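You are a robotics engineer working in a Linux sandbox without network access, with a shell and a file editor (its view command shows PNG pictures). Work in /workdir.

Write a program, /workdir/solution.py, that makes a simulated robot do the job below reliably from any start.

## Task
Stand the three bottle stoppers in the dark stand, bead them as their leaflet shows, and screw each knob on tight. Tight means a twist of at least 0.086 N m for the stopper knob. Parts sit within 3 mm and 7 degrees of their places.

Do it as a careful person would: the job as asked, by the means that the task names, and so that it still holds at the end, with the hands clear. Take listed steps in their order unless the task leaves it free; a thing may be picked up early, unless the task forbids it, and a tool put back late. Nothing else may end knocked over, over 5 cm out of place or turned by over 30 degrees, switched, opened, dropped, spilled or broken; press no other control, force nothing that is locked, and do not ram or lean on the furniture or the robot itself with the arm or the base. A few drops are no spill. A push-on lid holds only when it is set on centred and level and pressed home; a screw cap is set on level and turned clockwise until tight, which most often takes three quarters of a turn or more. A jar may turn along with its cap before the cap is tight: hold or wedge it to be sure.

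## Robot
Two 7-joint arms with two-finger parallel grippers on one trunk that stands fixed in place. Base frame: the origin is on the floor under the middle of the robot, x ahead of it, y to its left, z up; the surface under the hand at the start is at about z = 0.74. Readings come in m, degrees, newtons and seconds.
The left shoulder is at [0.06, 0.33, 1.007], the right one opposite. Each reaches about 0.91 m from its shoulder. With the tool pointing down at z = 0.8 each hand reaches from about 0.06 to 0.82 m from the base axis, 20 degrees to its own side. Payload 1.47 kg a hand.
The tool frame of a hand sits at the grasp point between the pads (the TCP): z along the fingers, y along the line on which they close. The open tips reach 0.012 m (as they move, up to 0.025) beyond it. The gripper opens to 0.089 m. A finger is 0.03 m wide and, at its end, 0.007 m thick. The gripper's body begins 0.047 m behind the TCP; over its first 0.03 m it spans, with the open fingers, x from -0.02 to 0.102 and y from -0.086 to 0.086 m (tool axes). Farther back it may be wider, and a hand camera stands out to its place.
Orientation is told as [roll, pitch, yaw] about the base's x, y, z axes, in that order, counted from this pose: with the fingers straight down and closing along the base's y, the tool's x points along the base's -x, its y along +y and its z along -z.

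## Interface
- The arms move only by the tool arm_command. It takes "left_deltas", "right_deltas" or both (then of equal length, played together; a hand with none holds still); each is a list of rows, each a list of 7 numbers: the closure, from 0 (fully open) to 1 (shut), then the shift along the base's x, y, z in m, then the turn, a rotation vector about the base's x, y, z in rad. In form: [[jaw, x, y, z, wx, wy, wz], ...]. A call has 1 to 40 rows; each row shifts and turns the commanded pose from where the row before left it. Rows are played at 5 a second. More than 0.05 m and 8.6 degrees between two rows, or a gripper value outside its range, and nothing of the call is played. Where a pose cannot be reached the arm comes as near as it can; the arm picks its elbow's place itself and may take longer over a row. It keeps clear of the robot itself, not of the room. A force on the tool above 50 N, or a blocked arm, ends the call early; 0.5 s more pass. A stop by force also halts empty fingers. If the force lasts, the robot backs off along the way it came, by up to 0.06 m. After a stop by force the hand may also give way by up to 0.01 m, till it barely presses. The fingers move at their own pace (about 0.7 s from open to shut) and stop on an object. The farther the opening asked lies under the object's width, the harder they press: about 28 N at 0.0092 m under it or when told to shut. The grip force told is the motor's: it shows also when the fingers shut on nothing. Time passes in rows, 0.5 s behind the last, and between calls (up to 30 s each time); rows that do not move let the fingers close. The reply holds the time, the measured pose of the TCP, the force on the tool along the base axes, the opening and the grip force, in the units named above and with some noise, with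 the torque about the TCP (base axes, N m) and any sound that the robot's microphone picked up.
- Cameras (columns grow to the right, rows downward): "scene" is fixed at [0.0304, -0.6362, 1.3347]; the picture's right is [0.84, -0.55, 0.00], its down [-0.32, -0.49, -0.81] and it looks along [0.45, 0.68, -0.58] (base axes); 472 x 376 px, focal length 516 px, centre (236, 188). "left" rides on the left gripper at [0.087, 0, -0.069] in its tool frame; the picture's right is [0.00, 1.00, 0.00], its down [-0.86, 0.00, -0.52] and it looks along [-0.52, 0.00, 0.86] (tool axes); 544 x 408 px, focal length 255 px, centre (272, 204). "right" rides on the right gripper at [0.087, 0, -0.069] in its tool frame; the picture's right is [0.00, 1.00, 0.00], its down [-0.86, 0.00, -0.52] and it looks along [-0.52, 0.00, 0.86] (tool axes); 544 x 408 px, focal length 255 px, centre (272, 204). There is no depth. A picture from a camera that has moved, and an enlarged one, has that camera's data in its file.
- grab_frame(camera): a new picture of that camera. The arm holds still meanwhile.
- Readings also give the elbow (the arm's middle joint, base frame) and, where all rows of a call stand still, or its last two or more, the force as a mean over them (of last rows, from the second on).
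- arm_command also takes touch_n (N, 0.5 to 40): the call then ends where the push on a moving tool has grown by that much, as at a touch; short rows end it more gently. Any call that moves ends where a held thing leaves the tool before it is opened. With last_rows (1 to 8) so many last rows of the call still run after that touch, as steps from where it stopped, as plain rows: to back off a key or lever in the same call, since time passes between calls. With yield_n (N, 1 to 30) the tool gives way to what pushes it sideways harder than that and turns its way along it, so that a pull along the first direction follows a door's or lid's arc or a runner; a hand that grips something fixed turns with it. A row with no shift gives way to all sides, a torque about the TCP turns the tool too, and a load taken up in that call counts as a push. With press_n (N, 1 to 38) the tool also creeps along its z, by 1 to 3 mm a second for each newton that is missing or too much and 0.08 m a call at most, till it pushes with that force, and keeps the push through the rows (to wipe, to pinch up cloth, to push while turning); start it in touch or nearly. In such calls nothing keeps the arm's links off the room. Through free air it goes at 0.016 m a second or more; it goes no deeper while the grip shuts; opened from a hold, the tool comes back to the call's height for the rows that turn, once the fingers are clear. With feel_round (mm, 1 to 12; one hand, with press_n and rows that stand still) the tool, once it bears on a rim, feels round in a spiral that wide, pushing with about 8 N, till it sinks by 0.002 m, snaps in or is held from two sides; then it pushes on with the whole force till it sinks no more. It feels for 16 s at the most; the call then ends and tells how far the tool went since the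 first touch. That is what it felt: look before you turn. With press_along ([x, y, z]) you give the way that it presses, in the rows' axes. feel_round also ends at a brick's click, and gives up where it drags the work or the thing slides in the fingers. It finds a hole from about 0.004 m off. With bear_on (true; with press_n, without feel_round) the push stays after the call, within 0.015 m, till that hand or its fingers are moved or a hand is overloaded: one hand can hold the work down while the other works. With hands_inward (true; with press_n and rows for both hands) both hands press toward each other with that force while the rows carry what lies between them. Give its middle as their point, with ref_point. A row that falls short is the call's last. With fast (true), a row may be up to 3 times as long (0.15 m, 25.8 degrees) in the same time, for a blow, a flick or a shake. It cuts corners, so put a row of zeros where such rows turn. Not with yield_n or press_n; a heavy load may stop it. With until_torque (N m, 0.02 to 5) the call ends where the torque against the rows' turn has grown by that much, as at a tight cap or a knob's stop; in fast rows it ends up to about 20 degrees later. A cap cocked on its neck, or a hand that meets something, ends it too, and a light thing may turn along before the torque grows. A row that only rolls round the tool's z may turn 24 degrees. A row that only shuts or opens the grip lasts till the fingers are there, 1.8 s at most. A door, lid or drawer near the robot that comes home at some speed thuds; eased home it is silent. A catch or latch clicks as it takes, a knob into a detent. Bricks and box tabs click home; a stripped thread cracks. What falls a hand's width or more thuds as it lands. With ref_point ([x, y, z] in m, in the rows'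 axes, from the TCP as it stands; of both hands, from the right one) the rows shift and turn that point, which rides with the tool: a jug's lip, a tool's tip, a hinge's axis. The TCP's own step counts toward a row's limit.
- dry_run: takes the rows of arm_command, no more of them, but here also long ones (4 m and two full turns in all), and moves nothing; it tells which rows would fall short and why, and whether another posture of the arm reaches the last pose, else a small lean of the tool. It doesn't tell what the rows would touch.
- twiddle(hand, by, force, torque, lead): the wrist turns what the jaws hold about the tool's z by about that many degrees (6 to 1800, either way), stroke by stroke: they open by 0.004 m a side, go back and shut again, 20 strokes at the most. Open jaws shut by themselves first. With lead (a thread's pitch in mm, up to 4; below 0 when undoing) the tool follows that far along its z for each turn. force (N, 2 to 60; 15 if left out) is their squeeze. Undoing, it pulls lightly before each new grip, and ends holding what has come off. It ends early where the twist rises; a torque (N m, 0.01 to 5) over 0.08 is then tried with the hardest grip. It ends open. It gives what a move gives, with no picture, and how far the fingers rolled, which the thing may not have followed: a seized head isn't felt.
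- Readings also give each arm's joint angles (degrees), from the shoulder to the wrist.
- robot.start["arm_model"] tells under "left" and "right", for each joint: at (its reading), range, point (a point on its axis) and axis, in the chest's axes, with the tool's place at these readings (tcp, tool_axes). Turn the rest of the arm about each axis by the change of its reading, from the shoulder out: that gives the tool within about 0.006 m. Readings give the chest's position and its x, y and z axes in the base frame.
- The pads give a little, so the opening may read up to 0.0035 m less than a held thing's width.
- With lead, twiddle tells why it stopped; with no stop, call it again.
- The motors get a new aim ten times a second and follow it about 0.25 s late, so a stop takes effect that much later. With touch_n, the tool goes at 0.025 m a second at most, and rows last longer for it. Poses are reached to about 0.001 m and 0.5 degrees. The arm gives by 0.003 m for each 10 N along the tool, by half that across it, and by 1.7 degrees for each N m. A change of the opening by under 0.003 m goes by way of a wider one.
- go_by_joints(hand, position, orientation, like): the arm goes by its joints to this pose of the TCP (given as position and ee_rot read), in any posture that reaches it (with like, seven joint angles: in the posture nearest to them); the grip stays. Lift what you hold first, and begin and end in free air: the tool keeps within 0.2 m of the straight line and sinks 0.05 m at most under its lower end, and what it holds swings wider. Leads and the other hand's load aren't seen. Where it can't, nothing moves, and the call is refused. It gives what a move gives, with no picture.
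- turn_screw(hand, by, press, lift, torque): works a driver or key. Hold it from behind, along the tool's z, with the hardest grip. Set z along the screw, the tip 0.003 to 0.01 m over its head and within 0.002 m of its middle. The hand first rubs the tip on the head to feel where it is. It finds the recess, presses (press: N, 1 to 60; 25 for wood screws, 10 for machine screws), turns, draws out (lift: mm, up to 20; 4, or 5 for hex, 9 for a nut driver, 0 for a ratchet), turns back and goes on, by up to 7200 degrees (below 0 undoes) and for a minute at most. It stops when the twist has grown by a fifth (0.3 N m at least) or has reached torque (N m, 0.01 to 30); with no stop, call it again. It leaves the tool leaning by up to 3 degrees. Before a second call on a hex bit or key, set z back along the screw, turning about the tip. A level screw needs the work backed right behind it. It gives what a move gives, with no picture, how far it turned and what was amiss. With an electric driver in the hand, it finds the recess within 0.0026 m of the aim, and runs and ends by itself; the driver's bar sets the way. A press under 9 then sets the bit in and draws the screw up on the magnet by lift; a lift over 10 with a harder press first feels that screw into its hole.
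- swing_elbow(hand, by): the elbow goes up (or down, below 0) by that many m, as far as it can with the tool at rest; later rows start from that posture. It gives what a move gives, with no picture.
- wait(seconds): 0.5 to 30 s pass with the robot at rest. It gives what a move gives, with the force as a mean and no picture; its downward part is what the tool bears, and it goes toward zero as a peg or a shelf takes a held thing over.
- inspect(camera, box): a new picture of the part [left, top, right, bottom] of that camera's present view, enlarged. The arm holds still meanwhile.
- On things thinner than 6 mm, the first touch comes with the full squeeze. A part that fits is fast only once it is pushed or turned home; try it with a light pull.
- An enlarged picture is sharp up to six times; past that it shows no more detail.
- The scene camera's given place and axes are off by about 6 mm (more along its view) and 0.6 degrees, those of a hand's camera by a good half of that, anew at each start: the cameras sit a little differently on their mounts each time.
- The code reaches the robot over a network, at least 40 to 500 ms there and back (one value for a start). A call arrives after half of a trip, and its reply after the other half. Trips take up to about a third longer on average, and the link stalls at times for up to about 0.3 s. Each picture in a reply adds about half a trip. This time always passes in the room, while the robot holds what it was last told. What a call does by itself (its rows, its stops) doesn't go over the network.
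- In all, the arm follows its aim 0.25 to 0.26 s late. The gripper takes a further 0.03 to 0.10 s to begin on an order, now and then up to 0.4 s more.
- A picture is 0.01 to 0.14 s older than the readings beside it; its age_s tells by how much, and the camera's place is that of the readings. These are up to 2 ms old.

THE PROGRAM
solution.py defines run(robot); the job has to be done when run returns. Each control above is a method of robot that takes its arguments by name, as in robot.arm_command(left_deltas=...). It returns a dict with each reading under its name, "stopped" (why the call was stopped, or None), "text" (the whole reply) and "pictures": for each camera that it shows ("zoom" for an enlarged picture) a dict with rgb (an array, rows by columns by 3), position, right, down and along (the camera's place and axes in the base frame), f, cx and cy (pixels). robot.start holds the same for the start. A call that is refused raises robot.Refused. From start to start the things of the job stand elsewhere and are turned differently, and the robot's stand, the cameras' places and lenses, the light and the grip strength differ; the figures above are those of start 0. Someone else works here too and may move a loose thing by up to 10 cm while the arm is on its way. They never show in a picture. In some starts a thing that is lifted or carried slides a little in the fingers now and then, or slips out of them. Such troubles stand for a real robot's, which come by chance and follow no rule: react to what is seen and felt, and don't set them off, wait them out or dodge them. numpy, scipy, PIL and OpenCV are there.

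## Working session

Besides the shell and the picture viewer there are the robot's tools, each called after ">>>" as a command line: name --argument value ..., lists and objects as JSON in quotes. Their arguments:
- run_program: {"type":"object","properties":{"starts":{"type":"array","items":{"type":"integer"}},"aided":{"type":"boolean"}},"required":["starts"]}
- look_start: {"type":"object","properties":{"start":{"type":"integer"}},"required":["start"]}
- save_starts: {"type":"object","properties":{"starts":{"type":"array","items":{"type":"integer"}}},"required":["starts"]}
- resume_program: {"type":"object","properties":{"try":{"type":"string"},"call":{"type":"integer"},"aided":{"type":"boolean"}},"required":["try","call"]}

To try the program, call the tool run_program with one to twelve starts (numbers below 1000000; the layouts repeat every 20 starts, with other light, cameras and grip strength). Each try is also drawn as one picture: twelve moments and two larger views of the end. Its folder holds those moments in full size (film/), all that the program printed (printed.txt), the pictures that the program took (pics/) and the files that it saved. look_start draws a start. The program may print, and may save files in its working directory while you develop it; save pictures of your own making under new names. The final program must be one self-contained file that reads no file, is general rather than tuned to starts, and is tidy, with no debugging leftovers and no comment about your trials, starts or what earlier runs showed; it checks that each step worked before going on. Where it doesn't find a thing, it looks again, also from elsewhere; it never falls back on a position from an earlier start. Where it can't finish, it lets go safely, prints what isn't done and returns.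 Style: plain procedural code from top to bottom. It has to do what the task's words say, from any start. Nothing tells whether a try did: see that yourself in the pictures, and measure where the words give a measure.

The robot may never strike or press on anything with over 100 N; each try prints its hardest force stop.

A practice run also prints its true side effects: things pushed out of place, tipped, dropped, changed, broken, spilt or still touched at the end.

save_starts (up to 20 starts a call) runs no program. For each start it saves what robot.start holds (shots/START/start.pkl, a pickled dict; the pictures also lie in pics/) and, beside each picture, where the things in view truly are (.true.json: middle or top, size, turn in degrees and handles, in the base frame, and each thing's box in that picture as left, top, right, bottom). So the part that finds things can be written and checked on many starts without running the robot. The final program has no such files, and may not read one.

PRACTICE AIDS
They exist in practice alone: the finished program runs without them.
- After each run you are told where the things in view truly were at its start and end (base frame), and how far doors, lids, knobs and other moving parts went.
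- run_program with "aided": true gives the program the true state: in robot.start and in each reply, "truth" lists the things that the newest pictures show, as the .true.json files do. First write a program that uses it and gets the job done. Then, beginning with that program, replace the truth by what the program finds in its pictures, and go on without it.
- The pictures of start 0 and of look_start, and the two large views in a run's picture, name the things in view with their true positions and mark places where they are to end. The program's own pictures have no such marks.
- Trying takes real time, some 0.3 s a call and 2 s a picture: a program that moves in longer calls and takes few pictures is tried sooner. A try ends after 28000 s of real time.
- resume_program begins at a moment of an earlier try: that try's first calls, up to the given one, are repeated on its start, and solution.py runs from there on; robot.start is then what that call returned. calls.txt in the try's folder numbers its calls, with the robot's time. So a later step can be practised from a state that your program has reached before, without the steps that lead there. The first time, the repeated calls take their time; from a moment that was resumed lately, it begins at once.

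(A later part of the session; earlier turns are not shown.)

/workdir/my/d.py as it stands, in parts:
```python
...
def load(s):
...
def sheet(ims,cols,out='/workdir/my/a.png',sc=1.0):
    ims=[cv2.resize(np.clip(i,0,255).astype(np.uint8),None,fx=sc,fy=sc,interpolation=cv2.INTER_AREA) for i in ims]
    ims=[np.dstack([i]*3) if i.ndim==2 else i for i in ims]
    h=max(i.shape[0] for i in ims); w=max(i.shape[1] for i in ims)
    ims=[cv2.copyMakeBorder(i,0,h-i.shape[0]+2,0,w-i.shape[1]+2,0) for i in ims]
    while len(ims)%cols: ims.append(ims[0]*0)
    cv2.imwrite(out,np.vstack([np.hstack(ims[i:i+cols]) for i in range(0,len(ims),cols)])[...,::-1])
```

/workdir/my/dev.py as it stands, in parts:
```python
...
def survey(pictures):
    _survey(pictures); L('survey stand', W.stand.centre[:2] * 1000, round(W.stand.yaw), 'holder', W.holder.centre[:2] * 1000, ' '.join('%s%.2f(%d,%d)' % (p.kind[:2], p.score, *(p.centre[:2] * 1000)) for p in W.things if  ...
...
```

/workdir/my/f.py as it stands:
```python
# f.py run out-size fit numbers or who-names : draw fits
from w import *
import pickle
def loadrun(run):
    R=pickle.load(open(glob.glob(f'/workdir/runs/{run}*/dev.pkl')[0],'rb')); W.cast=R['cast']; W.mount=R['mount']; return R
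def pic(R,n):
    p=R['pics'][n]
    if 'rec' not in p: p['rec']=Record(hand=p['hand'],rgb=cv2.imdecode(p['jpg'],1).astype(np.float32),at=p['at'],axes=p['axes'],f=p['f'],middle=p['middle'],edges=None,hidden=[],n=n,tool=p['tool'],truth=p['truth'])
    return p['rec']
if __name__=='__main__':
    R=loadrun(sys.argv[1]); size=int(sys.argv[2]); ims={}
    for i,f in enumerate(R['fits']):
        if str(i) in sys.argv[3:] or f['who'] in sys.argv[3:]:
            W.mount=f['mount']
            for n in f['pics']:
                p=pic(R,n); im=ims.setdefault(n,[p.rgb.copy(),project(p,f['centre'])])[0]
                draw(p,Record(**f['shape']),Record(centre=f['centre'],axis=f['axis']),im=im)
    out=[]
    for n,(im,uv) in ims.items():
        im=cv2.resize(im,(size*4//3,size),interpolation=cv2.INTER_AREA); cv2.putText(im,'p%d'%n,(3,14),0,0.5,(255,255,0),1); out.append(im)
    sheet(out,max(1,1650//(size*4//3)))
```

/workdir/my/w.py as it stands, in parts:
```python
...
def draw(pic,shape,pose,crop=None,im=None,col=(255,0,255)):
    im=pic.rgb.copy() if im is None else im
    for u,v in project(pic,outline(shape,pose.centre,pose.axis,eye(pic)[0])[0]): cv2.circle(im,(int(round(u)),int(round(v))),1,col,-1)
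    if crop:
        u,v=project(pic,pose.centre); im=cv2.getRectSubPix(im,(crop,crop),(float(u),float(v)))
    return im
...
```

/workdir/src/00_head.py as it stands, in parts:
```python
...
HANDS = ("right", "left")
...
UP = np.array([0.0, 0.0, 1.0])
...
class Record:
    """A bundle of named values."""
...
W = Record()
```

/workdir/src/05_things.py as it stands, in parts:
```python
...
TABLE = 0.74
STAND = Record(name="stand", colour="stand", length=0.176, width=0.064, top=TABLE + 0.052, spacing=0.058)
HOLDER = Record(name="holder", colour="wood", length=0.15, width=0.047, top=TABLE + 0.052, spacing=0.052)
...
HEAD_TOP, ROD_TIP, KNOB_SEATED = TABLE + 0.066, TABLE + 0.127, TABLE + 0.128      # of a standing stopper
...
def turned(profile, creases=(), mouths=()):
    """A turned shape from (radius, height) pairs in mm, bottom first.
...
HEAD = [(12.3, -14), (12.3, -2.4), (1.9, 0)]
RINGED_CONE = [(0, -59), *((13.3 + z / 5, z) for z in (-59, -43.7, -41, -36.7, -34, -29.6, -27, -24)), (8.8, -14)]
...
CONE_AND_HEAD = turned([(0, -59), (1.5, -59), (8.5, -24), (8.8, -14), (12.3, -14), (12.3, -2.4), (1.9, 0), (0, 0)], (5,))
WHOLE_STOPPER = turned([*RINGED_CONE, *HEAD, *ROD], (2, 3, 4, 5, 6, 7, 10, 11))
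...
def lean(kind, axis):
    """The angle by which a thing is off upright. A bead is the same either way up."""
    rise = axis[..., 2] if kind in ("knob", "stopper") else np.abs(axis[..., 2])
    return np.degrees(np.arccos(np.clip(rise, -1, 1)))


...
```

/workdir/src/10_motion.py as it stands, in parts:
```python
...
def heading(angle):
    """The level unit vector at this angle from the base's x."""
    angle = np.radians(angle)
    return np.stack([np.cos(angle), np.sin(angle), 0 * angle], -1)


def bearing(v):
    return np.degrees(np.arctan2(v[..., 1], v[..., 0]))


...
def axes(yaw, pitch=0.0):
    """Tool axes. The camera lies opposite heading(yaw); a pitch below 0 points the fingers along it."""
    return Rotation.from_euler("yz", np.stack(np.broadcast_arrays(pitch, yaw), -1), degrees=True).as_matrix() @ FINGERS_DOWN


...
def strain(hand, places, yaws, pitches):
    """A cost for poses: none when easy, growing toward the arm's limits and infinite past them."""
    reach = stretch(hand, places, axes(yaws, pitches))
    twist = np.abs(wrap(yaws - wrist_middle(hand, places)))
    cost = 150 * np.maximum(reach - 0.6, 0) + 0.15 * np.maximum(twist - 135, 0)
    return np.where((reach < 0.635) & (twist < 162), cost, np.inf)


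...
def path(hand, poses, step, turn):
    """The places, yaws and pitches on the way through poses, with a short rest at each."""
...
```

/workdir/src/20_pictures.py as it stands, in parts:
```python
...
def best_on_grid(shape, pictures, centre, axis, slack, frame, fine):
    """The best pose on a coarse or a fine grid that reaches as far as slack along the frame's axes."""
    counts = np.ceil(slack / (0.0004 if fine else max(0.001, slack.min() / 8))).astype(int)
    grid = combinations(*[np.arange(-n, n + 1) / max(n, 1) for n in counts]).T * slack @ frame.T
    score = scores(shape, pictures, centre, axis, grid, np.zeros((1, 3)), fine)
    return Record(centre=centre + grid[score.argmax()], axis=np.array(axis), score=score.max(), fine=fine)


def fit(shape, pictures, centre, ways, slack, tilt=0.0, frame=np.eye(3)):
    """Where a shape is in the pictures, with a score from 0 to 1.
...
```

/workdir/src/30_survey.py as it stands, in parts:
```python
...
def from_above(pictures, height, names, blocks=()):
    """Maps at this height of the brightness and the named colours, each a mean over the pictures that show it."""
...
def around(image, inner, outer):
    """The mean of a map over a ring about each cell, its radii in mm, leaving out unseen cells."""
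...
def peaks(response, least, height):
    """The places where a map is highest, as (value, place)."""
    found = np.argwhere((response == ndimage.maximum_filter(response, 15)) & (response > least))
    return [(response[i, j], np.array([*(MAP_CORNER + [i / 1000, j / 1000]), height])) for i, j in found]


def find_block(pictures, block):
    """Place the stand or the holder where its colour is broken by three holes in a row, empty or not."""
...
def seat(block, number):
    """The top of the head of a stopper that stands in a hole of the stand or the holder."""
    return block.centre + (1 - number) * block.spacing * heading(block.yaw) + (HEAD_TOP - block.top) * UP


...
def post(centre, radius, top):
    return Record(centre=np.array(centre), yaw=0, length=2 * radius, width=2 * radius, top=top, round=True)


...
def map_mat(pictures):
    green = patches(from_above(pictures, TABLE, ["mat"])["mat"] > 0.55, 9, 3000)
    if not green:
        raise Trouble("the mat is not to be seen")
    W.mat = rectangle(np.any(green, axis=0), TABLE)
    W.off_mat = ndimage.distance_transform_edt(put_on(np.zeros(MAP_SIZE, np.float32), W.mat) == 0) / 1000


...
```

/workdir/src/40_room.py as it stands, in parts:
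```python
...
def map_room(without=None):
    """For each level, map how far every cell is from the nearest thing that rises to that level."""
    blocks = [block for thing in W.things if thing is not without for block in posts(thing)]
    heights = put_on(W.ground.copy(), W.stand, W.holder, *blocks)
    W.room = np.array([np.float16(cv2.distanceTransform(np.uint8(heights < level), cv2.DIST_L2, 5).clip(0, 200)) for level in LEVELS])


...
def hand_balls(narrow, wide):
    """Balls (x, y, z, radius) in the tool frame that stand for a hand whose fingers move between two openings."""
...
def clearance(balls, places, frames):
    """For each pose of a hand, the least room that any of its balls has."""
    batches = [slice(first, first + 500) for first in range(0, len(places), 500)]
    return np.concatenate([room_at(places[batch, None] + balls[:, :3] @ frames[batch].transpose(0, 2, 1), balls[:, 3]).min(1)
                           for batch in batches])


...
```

View /workdir/my/a.png

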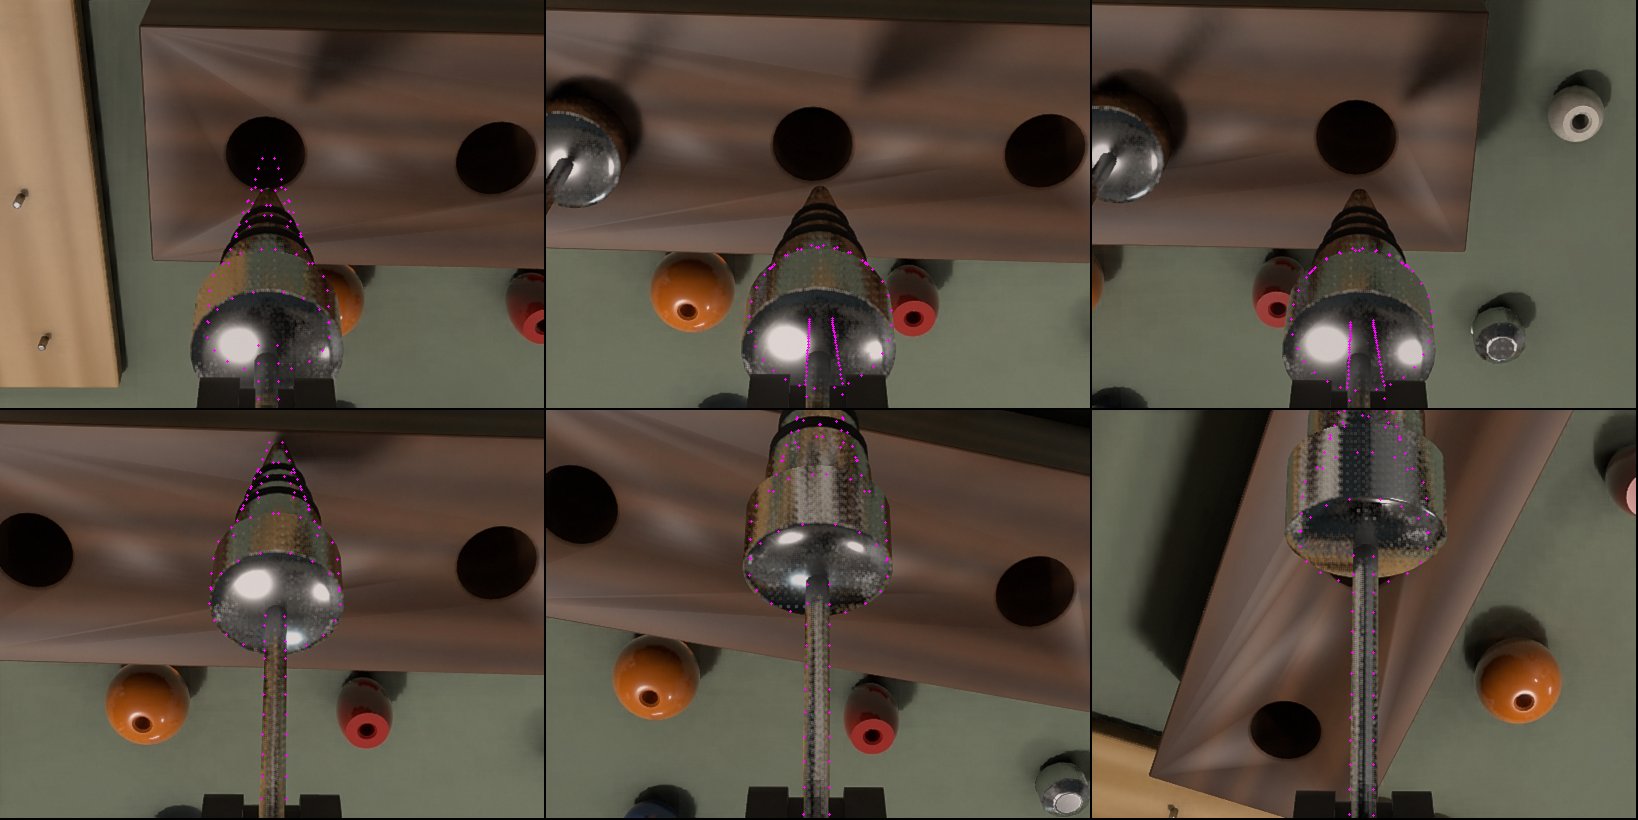

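```bash
cd /workdir/my; cat > n5.py <<'E'
from f import *
import os
out=[]
S={'whole':WHOLE_STOPPER,'short':turned([*RINGED_CONE,*HEAD,(1.9,10),(0,10)],(2,3,4,5,6,7,11)),'plain':CONE_AND_HEAD,
   'mid':turned([*RINGED_CONE[:2],*RINGED_CONE[2:8:2],*RINGED_CONE[8:],*HEAD,(0,0)],(2,3,4,8))}
shape=S[sys.argv[1]]; errs=[]
for run in sorted(glob.glob('/workdir/runs/02[89]_*')):
    if not os.path.exists(run+'/dev.pkl'): continue
    R=loadrun(os.path.basename(run))
    for f in R['fits']:
        if f['who']=='refit_held' and f['name']=='whole':
            W.mount=f['mount']; p=pic(R,f['pics'][0]); place,frame=p.tool
            if len(sys.argv)>2:
                k=float(sys.argv[2]); p.rgb=cv2.resize(p.rgb,None,fx=k,fy=k,interpolation=cv2.INTER_AREA); p.f*=k; p.middle=(p.middle+.5)*k-.5
            yaw=bearing(frame[:,1])-90; ax=axes(yaw)
            t0=time.time()
            pivot=place+frame@(0.018*UP); found=[]
            for a in np.arange(-45,46,1.5):
                fr=Rotation.from_rotvec(np.radians(a)*ax[:,1]).as_matrix()@ax
                found.append(best_on_grid(shape,[p],pivot+0.052*fr[:,2],-fr[:,2],np.array([0.002,0.001,0.022]),fr,0))
            found=sorted(found,key=lambda q:-q.score)[:5]
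            s=max((fit(shape,[p],q.centre,[q.axis],[0.001,0.001,0.002],[0,2,0],ax) for q in found),key=lambda q:q.score)
            tr=min([t for t in p.truth if 'bottle' in t['name']],key=lambda t:np.linalg.norm(t['centre']-s.centre)) if p.truth else None
            e=(s.centre+0.001*UP-tr['centre'])@ax*1000
            if tr['tilt'] or np.abs(e).max()>4 or lean('stopper',s.axis)>3: print(run[-12:],p.n,'old %.2f new %.2f'%(f['score'],s.score),'lean %.1f'%lean('stopper',s.axis),'err',e,tr['tilt'],'%.1fs'%(time.time()-t0))
            else: errs.append([*e,lean('stopper',s.axis),s.score])
            if '195' in run: out.append(draw(p,shape,s))
print(sys.argv[1:],len(errs),np.mean(errs,0),np.std(errs,0),np.min(errs,0))
sheet(out,3)
E
for v in whole short plain mid; do python n5.py $v > o_$v.txt & python n5.py $v 0.6 > o2_$v.txt; wait; tail -n 7 o_$v.txt o2_$v.txt | cut -c1-150; done
```

```text
==> o_whole.txt <==
028_start199 22 old 0.12 new 0.04 lean 0.7 err [-3.42  0.97 10.41] 0 0.9s
028_start199 26 old 0.12 new 0.03 lean 0.8 err [-3.53  0.54  9.87] 0 0.8s
029_start191 18 old 0.10 new 0.02 lean 8.0 err [-5.64  0.35 14.47] 0 0.8s
029_start195 18 old -0.04 new 0.11 lean 15.1 err [-1.09  0.32  2.41] 13 0.8s
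029_start195 27 old -0.04 new 0.10 lean 29.3 err [ 0.51  0.09 -1.64] 29 0.8s
029_start195 36 old -0.04 new 0.08 lean 21.8 err [-10.27  -1.23  27.47] 40 0.9s
['whole'] 8 [-1.26  0.29  0.55  2.36  0.03] [0.83 0.75 1.36 0.42 0.01] [-2.28 -0.84 -1.56  1.75  0.02]

==> o2_whole.txt <==
028_start199 22 old 0.12 new 0.04 lean 0.3 err [-2.81  0.82  9.59] 0 0.9s
028_start199 26 old 0.12 new 0.04 lean 0.8 err [-2.67  0.38  8.77] 0 0.9s
029_start191 18 old 0.10 new 0.04 lean 18.8 err [-22.66   0.62  46.85] 0 0.8s
029_start195 18 old -0.04 new 0.11 lean 5.7 err [-5.77  0.19 12.48] 13 0.8s
029_start195 27 old -0.04 new 0.08 lean 24.9 err [-3.43  0.18  6.84] 29 0.9s
029_start195 36 old -0.04 new 0.09 lean 21.5 err [-10.19  -1.14  27.  ] 40 0.8s
['whole', '0.6'] 1 [-0.39  0.26  0.57  2.89  0.02] [0. 0. 0. 0. 0.] [-0.39  0.26  0.57  2.89  0.02]
==> o_short.txt <==
028_start183 18 old 0.14 new 0.11 lean 3.1 err [0.21 1.08 0.24] 0 0.8s
028_start193 18 old 0.12 new 0.10 lean 3.2 err [-3.81  0.93  3.13] 0 0.8s
029_start195 18 old -0.04 new 0.12 lean 15.3 err [-1.09  0.61  2.56] 13 0.8s
029_start195 27 old -0.04 new 0.10 lean 29.4 err [ 0.78  0.07 -2.48] 29 0.8s
029_start195 36 old -0.04 new 0.10 lean 41.9 err [ 0.75 -0.99 -1.51] 40 0.9s
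['short'] 29 [-1.13  0.49 -0.07  1.85  0.11] [0.69 0.68 0.68 0.31 0.02] [-2.78 -0.87 -1.29  1.15  0.07]

==> o2_short.txt <==
028_start193 18 old 0.12 new 0.12 lean 1.8 err [-4.63  1.06  4.31] 0 0.8s
028_start199 26 old 0.12 new 0.08 lean 9.8 err [-1.15  0.43  9.33] 0 0.8s
029_start191 18 old 0.10 new 0.06 lean 6.1 err [-6.28  0.5  14.64] 0 0.7s
029_start195 18 old -0.04 new 0.12 lean 14.8 err [-0.71  0.44  1.48] 13 0.8s
029_start195 27 old -0.04 new 0.08 lean 29.3 err [ 0.76  0.1  -2.08] 29 0.8s
029_start195 36 old -0.04 new 0.08 lean 40.0 err [ 0.84 -1.03 -2.24] 40 0.8s
['short', '0.6'] 16 [-1.43  0.32  0.73  2.05  0.11] [1.03 0.52 1.16 0.48 0.01] [-3.83 -0.88 -0.96  1.19  0.07]
==> o_plain.txt <==
028_start193 18 old 0.12 new 0.12 lean 4.0 err [-4.49  1.03  4.39] 0 0.8s
028_start193 26 old 0.08 new 0.08 lean 3.4 err [-2.3   0.88  0.31] 0 0.8s
029_start191 18 old 0.10 new 0.10 lean 5.1 err [-4.74  0.05  6.52] 0 0.8s
029_start195 18 old -0.04 new 0.15 lean 16.5 err [-0.65  0.59  1.15] 13 0.8s
029_start195 27 old -0.04 new 0.10 lean 30.8 err [-0.    0.11 -0.01] 29 0.9s
029_start195 36 old -0.04 new 0.07 lean 41.1 err [ 0.76 -1.09 -1.66] 40 0.8s
['plain'] 19 [-0.8   0.64 -0.34  1.96  0.12] [0.91 0.69 0.56 0.57 0.02] [-2.76 -0.81 -1.57  1.    0.08]

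==> o2_plain.txt <==
028_start193 22 old 0.08 new 0.11 lean 7.8 err [-9.55  0.9  11.78] 0 0.8s
028_start199 26 old 0.12 new 0.10 lean 1.7 err [-2.17  0.39  8.73] 0 1.0s
029_start191 18 old 0.10 new 0.11 lean 8.1 err [-9.18  0.35 14.25] 0 0.8s
029_start195 18 old -0.04 new 0.15 lean 16.3 err [-0.83  0.6   1.66] 13 0.8s
029_start195 27 old -0.04 new 0.08 lean 27.7 err [-0.09  0.17 -0.62] 29 0.8s
029_start195 36 old -0.04 new 0.07 lean 39.8 err [ 0.73 -1.15 -2.01] 40 0.9s
['plain', '0.6'] 9 [-0.55  0.22 -0.22  2.31  0.12] [0.82 0.51 0.67 0.37 0.02] [-2.53 -0.82 -1.83  1.52  0.08]
==> o_mid.txt <==
028_start193 18 old 0.12 new 0.12 lean 5.5 err [-4.41  1.07  4.34] 0 0.8s
028_start195 18 old 0.11 new 0.12 lean 3.5 err [-2.04 -0.36  3.83] 0 0.8s
029_start191 18 old 0.10 new 0.12 lean 3.9 err [-4.26  0.1   5.64] 0 0.8s
029_start195 18 old -0.04 new 0.16 lean 15.3 err [-0.6   0.69  1.1 ] 13 0.8s
029_start195 27 old -0.04 new 0.10 lean 30.8 err [ 0.13  0.09 -0.36] 29 0.8s
029_start195 36 old -0.04 new 0.06 lean 45.0 err [ 0.43 -1.12  0.73] 40 0.8s
['mid'] 23 [-1.05  0.66 -0.05  2.24  0.13] [0.82 0.68 0.7  0.57 0.02] [-2.49 -0.9  -1.13  0.63  0.08]

==> o2_mid.txt <==
028_start193 22 old 0.08 new 0.08 lean 5.4 err [-11.88   1.55  15.45] 0 0.7s
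028_start195 26 old 0.12 new 0.12 lean 5.0 err [-7.16 -0.24 10.38] 0 0.8s
029_start191 18 old 0.10 new 0.11 lean 3.3 err [-4.67  0.21  6.29] 0 0.7s
029_start195 18 old -0.04 new 0.17 lean 14.5 err [-1.01  0.54  2.01] 13 0.8s
029_start195 27 old -0.04 new 0.09 lean 27.7 err [-1.51 -0.38  3.09] 29 0.7s
029_start195 36 old -0.04 new 0.05 lean 38.9 err [ 0.54 -1.15 -1.75] 40 0.8s
['mid', '0.6'] 13 [-0.71  0.58  0.08  1.67  0.12] [0.69 0.59 0.9  0.51 0.02] [-2.52 -0.3  -1.19  1.04  0.08]
```

```bash
cd /workdir/my; cat > n6.py <<'E'
from f import *
ref=pickle.load(open('fallen.pkl','rb'))
SHORT=turned([*RINGED_CONE,*HEAD,(1.9,10),(0,10)],(2,3,4,5,6,7,11))
def mid(shape): return turned(shape.profile*1000+[0,20],shape.creases)
for r in map(int,sys.argv[1:]):
    R=loadrun('031_start%d'%r); ps=[pic(R,i) for i in range(22,30)]
    W.stand, W.holder = Record(**vars(STAND), yaw=90), Record(**vars(HOLDER), yaw=90)
    map_mat(ps)
    for b in (W.stand,W.holder): find_block(ps,b)
    standing=[post(seat(W.holder,n),0.014,HEAD_TOP) for n in (1,2)] if r==195 else []
    found=[]
    for h in TABLE+np.array([0.012,0.028,0.044,0.06]):
        grey=from_above(ps,h,['knob'],standing)['knob']
        found+=peaks(np.sqrt(around(grey**2,0,10)*around(grey**2,10,25))*(W.off_mat<0.02),0.01,h)
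    found.sort(key=lambda f:-f[0]); cands=[]
    for v,c in found:
        if all(np.linalg.norm((c-d)[:2])>0.03 for _,d in cands): cands.append((v,c))
    mine={k:v for k,v in ref.items() if k[0]==r}
    for v,c in cands[:5]:
        k=min(mine,key=lambda k:np.linalg.norm(mine[k][0]-0.02*mine[k][1]-c)); cc,ax,_=mine[k]
        d=(c-cc+0.02*ax)*1000
        print(r,'cand %.3f'%v,k[1],d,end=' ')
        if np.linalg.norm(d)<40:
            P3=[pic(R,m) for m in range(30+3*k[1],33+3*k[1])]; t0=time.time()
            ways=[heading(y)*np.sin(np.radians(l))+UP*np.cos(np.radians(l)) for y in range(0,360,10) for l in (55,77,92)]
            s=fit(mid(SHORT),P3,c,ways,0.02,3)
            s2=fit(WHOLE_STOPPER,P3,s.centre+0.02*s.axis,[s.axis],0.002,2)
            for q,o in ((s,0.02),(s2,0)): print('| %.2f'%q.score,(q.centre+o*q.axis-cc)*1000,'ang %.1f'%np.degrees(np.arccos(min(1,q.axis@ax))),end=' ')
            print('%.0fs'%(time.time()-t0),end='')
        print()
E
python n6.py 181 182 183 > o1.txt & python n6.py 187 189 195 > o2.txt; wait; cat o1.txt o2.txt
```

```text
181 cand 0.564 2 [   8.74 -240.68   33.48] 
181 cand 0.560 2 [ -22.26 -240.68   33.48] 
181 cand 0.532 2 [  76.74 -240.68   33.48] 
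181 cand 0.516 2 [-136.26 -240.68   33.48] 
181 cand 0.503 0 [ -77.8  -284.78   49.67] 
182 cand 0.669 0 [148.36 228.16  48.54] 
182 cand 0.291 2 [ -68.39 -233.46   48.95] 
182 cand 0.275 2 [  14.61 -233.46   48.95] 
182 cand 0.273 2 [ -30.39 -233.46   48.95] 
182 cand 0.237 2 [-144.39 -233.46   48.95] 
183 cand 0.530 1 [143.1   84.11  48.91] 
183 cand 0.425 1 [143.1  231.11  48.91] 
183 cand 0.292 1 [ 143.1  -130.89   32.91] 
183 cand 0.286 2 [ -82.29 -287.73   49.01] 
183 cand 0.283 2 [-163.29 -287.73   49.01] 
187 cand 0.314 2 [ -36.12 -318.57   38.22] 
187 cand 0.307 2 [ -79.12 -318.57   38.22] 
187 cand 0.280 2 [  12.88 -318.57   38.22] 
187 cand 0.268 2 [  62.88 -318.57   38.22] 
187 cand 0.263 1 [-110.68 -333.91   -3.35] 
189 cand 0.267 2 [ -27.37 -187.88   49.66] 
189 cand 0.262 2 [ -91.37 -187.88   49.66] 
189 cand 0.223 2 [-295.37 -187.88   49.66] 
189 cand 0.208 2 [-2.37 -3.88  1.66] | 0.10 [ 0.01 -0.29 -0.23] ang 0.4 | 0.10 [ 0.04 -0.11 -0.31] ang 0.6 25s
189 cand 0.198 2 [  26.63 -187.88   33.66] 
195 cand 0.614 0 [ -34.58 -396.23   48.36] 
195 cand 0.595 0 [  -2.58 -396.23   48.36] 
195 cand 0.595 0 [  27.42 -396.23   48.36] 
195 cand 0.547 0 [-236.58 -396.23   48.36] 
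195 cand 0.391 0 [  69.42 -396.23   32.36] /workdir/my/n6.py:14: RuntimeWarning: invalid value encountered in sqrt
  found+=peaks(np.sqrt(around(grey**2,0,10)*around(grey**2,10,25))*(W.off_mat<0.02),0.01,h)
/workdir/my/n6.py:14: RuntimeWarning: invalid value encountered in sqrt
  found+=peaks(np.sqrt(around(grey**2,0,10)*around(grey**2,10,25))*(W.off_mat<0.02),0.01,h)
```

```bash
cd /workdir/my; python - <<'E'
s=open('n6.py').read()
s=s.replace("found+=peaks(np.sqrt(around(grey**2,0,10)*around(grey**2,10,25))*(W.off_mat<0.02),0.01,h)",
"found+=peaks((around(grey,0,12)*around(grey,12,25)-3*around(grey,40,55)**2)*(W.off_mat==0),0.001,h)")
open('n6.py','w').write(s)
E
python n6.py 181 182 183 > o1.txt & python n6.py 187 189 195 > o2.txt; wait; cat o1.txt o2.txt
```

```text
181 cand 0.085 1 [ 0.78 -1.06  4.29] | 0.18 [-0.18  0.03  0.38] ang 0.7 | 0.16 [-0.1   0.03  0.39] ang 0.6 36s
181 cand 0.028 0 [-1.8   0.22  1.67] | 0.12 [-0.22  0.06  0.4 ] ang 0.6 | 0.16 [ 0.08 -0.01  0.04] ang 0.1 29s
181 cand 0.022 2 [ 7.74  1.32 17.48] | 0.14 [-0.14 -0.35 -0.83] ang 0.9 | 0.12 [-0.29 -0.06 -0.32] ang 0.1 26s
181 cand 0.017 2 [-141.26 -195.68  -14.52] 
181 cand 0.015 1 [-41.22 266.94 -11.71] 
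182 cand 0.057 2 [-4.39  4.54  0.95] | 0.12 [ 0.19 -0.12  0.23] ang 0.3 | 0.12 [ 0.13  0.17 -0.03] ang 0.2 28s
182 cand 0.038 0 [-4.64  5.16  0.54] | 0.15 [ 0.1   0.   -0.07] ang 0.1 | 0.20 [-0.04  0.1  -0.22] ang 0.5 23s
182 cand 0.023 1 [-12.97   0.97  16.48] | 0.21 [ 0.3   0.57 -0.31] ang 0.2 | 0.17 [ 0.43  0.47 -0.38] ang 0.4 33s
182 cand 0.015 0 [-149.64  -11.84   16.54] 
182 cand 0.014 0 [-219.64  118.16    0.54] 
183 cand 0.075 1 [-17.9    4.11  16.91] | 0.14 [ 0.31 -0.18 -0.17] ang 1.8 | 0.11 [ 0.23 -0.27  0.22] ang 0.6 16s
183 cand 0.051 0 [ 8.28  1.37 17.84] | 0.12 [ 0.22  0.27 -0.42] ang 1.8 | 0.12 [-0.13  0.12 -0.18] ang 0.7 17s
183 cand 0.015 0 [ 98.28 155.37   1.84] 
183 cand 0.011 1 [  91.1  -149.89    0.91] 
183 cand 0.008 2 [  35.71 -172.73    1.01] 
187 cand 0.037 0 [-12.12  -7.86   4.71] | 0.18 [ 0.02 -0.06  0.1 ] ang 0.2 | 0.19 [ 0.1   0.03 -0.07] ang 0.1 29s
187 cand 0.017 1 [  3.32   3.09 -19.35] | 0.24 [-0.12  0.08 -0.14] ang 0.4 | 0.21 [-0.08  0.03 -0.12] ang 0.2 29s
187 cand 0.015 1 [-56.68  52.09 -51.35] 
187 cand 0.013 1 [-66.68 231.09 -51.35] 
187 cand 0.012 2 [  71.88 -170.57   -9.78] 
189 cand 0.074 2 [-3.37  0.12  1.66] | 0.09 [ 0.04 -0.25 -0.16] ang 0.4 | 0.10 [ 0.04 -0.13 -0.32] ang 0.7 27s
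189 cand 0.018 1 [-242.81  -37.09   18.16] 
189 cand 0.016 2 [-252.37   35.12    1.66] 
189 cand 0.014 1 [ -0.81 -21.09   2.16] | 0.14 [-0.03 -0.78  0.51] ang 2.2 | 0.15 [ 0.03 -0.44  0.56] ang 0.6 30s
189 cand 0.011 2 [-101.37 -143.88    1.66] 
195 cand 0.043 0 [-5.58 -3.23  0.36] | 0.17 [ 0.35 -0.55 -1.02] ang 0.2 | 0.16 [ 0.33 -0.7  -0.84] ang 0.7 33s
195 cand 0.022 0 [ 111.42 -280.23   48.36] 
195 cand 0.018 0 [53.42 49.77 16.36] 
195 cand 0.015 0 [ -28.58 -198.23   16.36] 
195 cand 0.014 0 [ -98.58 -203.23   32.36] 
```

```bash
cd /workdir/my; cat > n7.py <<'E'
from f import *
ref=pickle.load(open('fallen.pkl','rb'))
W.shoulder={'left':np.array([0.06,0.33,1.007]),'right':np.array([0.06,-0.33,1.007])}
W.arm={h:Record(held=None) for h in HANDS}; W.failures=1
for r in (181,182,183,187,189,195):
    R=loadrun('031_start%d'%r); ps=[pic(R,i) for i in range(22,30)]
    W.stand, W.holder = Record(**vars(STAND), yaw=90), Record(**vars(HOLDER), yaw=90)
    W.stoppers=[Record(kind="stopper", number=n, axis=UP, beads=[], placed=False, capped=False) for n in (1,2)]
    survey(ps)
    mine={k:v for k,v in ref.items() if k[0]==r}
    W.things=[t for t in W.things if t.kind=='stopper' or all(np.linalg.norm(np.cross(t.centre-c,a))>0.025 or abs((t.centre-c)@a)>0.07 for c,a,_ in mine.values())]
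    map_room()
    for k,(c,a,_) in mine.items():
        res=[]
        for turn in (0,180):
            for p in range(-60,61,10):
                ok=[]
                for along,aside in itertools.product((0.031,0.043),(0,0.008,-0.008)):
                    yaw=np.array([bearing(a)+turn]); fr=axes(yaw,np.array([p])); place=c+along*a-fr@[aside,0,0.015]
                    cl=clearance(hand_balls(0,0.014),place,fr)[0]; st=min(strain(h,place+0.06*UP,yaw,np.array([p]))[0] for h in HANDS)
                    ok.append(cl>0.001 and np.isfinite(st))
                ih=a@fr[0]; sink=np.degrees(np.arctan2(ih[0],-ih[2]))
                if any(ok) and abs(sink)<70: res.append('%d>%d%s'%(p,sink,'' if ok[0] else '*'))
        print(k,'lean %d bearing %d'%(lean('stopper',a),bearing(a)),' '.join(res))
E
python n7.py
```

```text
(181, 0) lean 77 bearing 164 10>-67 20>-57 30>-47 40>-37 50>-27 60>-17 -50>27* -40>37 -30>47 -20>57 -10>67
(181, 1) lean 91 bearing 172 
(181, 2) lean 51 bearing 4 
(182, 0) lean 77 bearing -98 
(182, 1) lean 78 bearing -127 10>-68* -10>68*
(182, 2) lean 78 bearing -121 10>-68 20>-58 30>-48 40>-38 50>-28 60>-18 -40>38* -30>48 -20>58 -10>68
(183, 0) lean 75 bearing 143 10>-65 20>-55 30>-45 40>-35* -40>35* -30>45 -20>55 -10>65
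(183, 1) lean 84 bearing 142 20>-64 30>-54* -30>54* -20>64
(183, 2) lean 77 bearing 103 10>-67 20>-57 30>-47 40>-37 50>-27 60>-17 -40>37 -30>47 -20>57 -10>67
(187, 0) lean 56 bearing 177 
(187, 1) lean 77 bearing 169 10>-67 20>-57 30>-47 40>-37 50>-27 60>-17 -60>17 -50>27 -40>37 -30>47 -20>57 -10>67
(187, 2) lean 59 bearing 147 
(189, 0) lean 68 bearing -166 0>-68 10>-58 20>-48 30>-38 40>-28 50>-18 60>-8 -50>18* -40>28 -30>38 -20>48 -10>58 0>68
(189, 1) lean 78 bearing -78 -20>58* -10>68*
(189, 2) lean 77 bearing -48 10>-67 20>-57
(195, 0) lean 77 bearing 119 10>-67* 20>-57* 30>-47* 40>-37* 50>-27* 60>-17* -40>37* -30>47* -20>57* -10>67*
```

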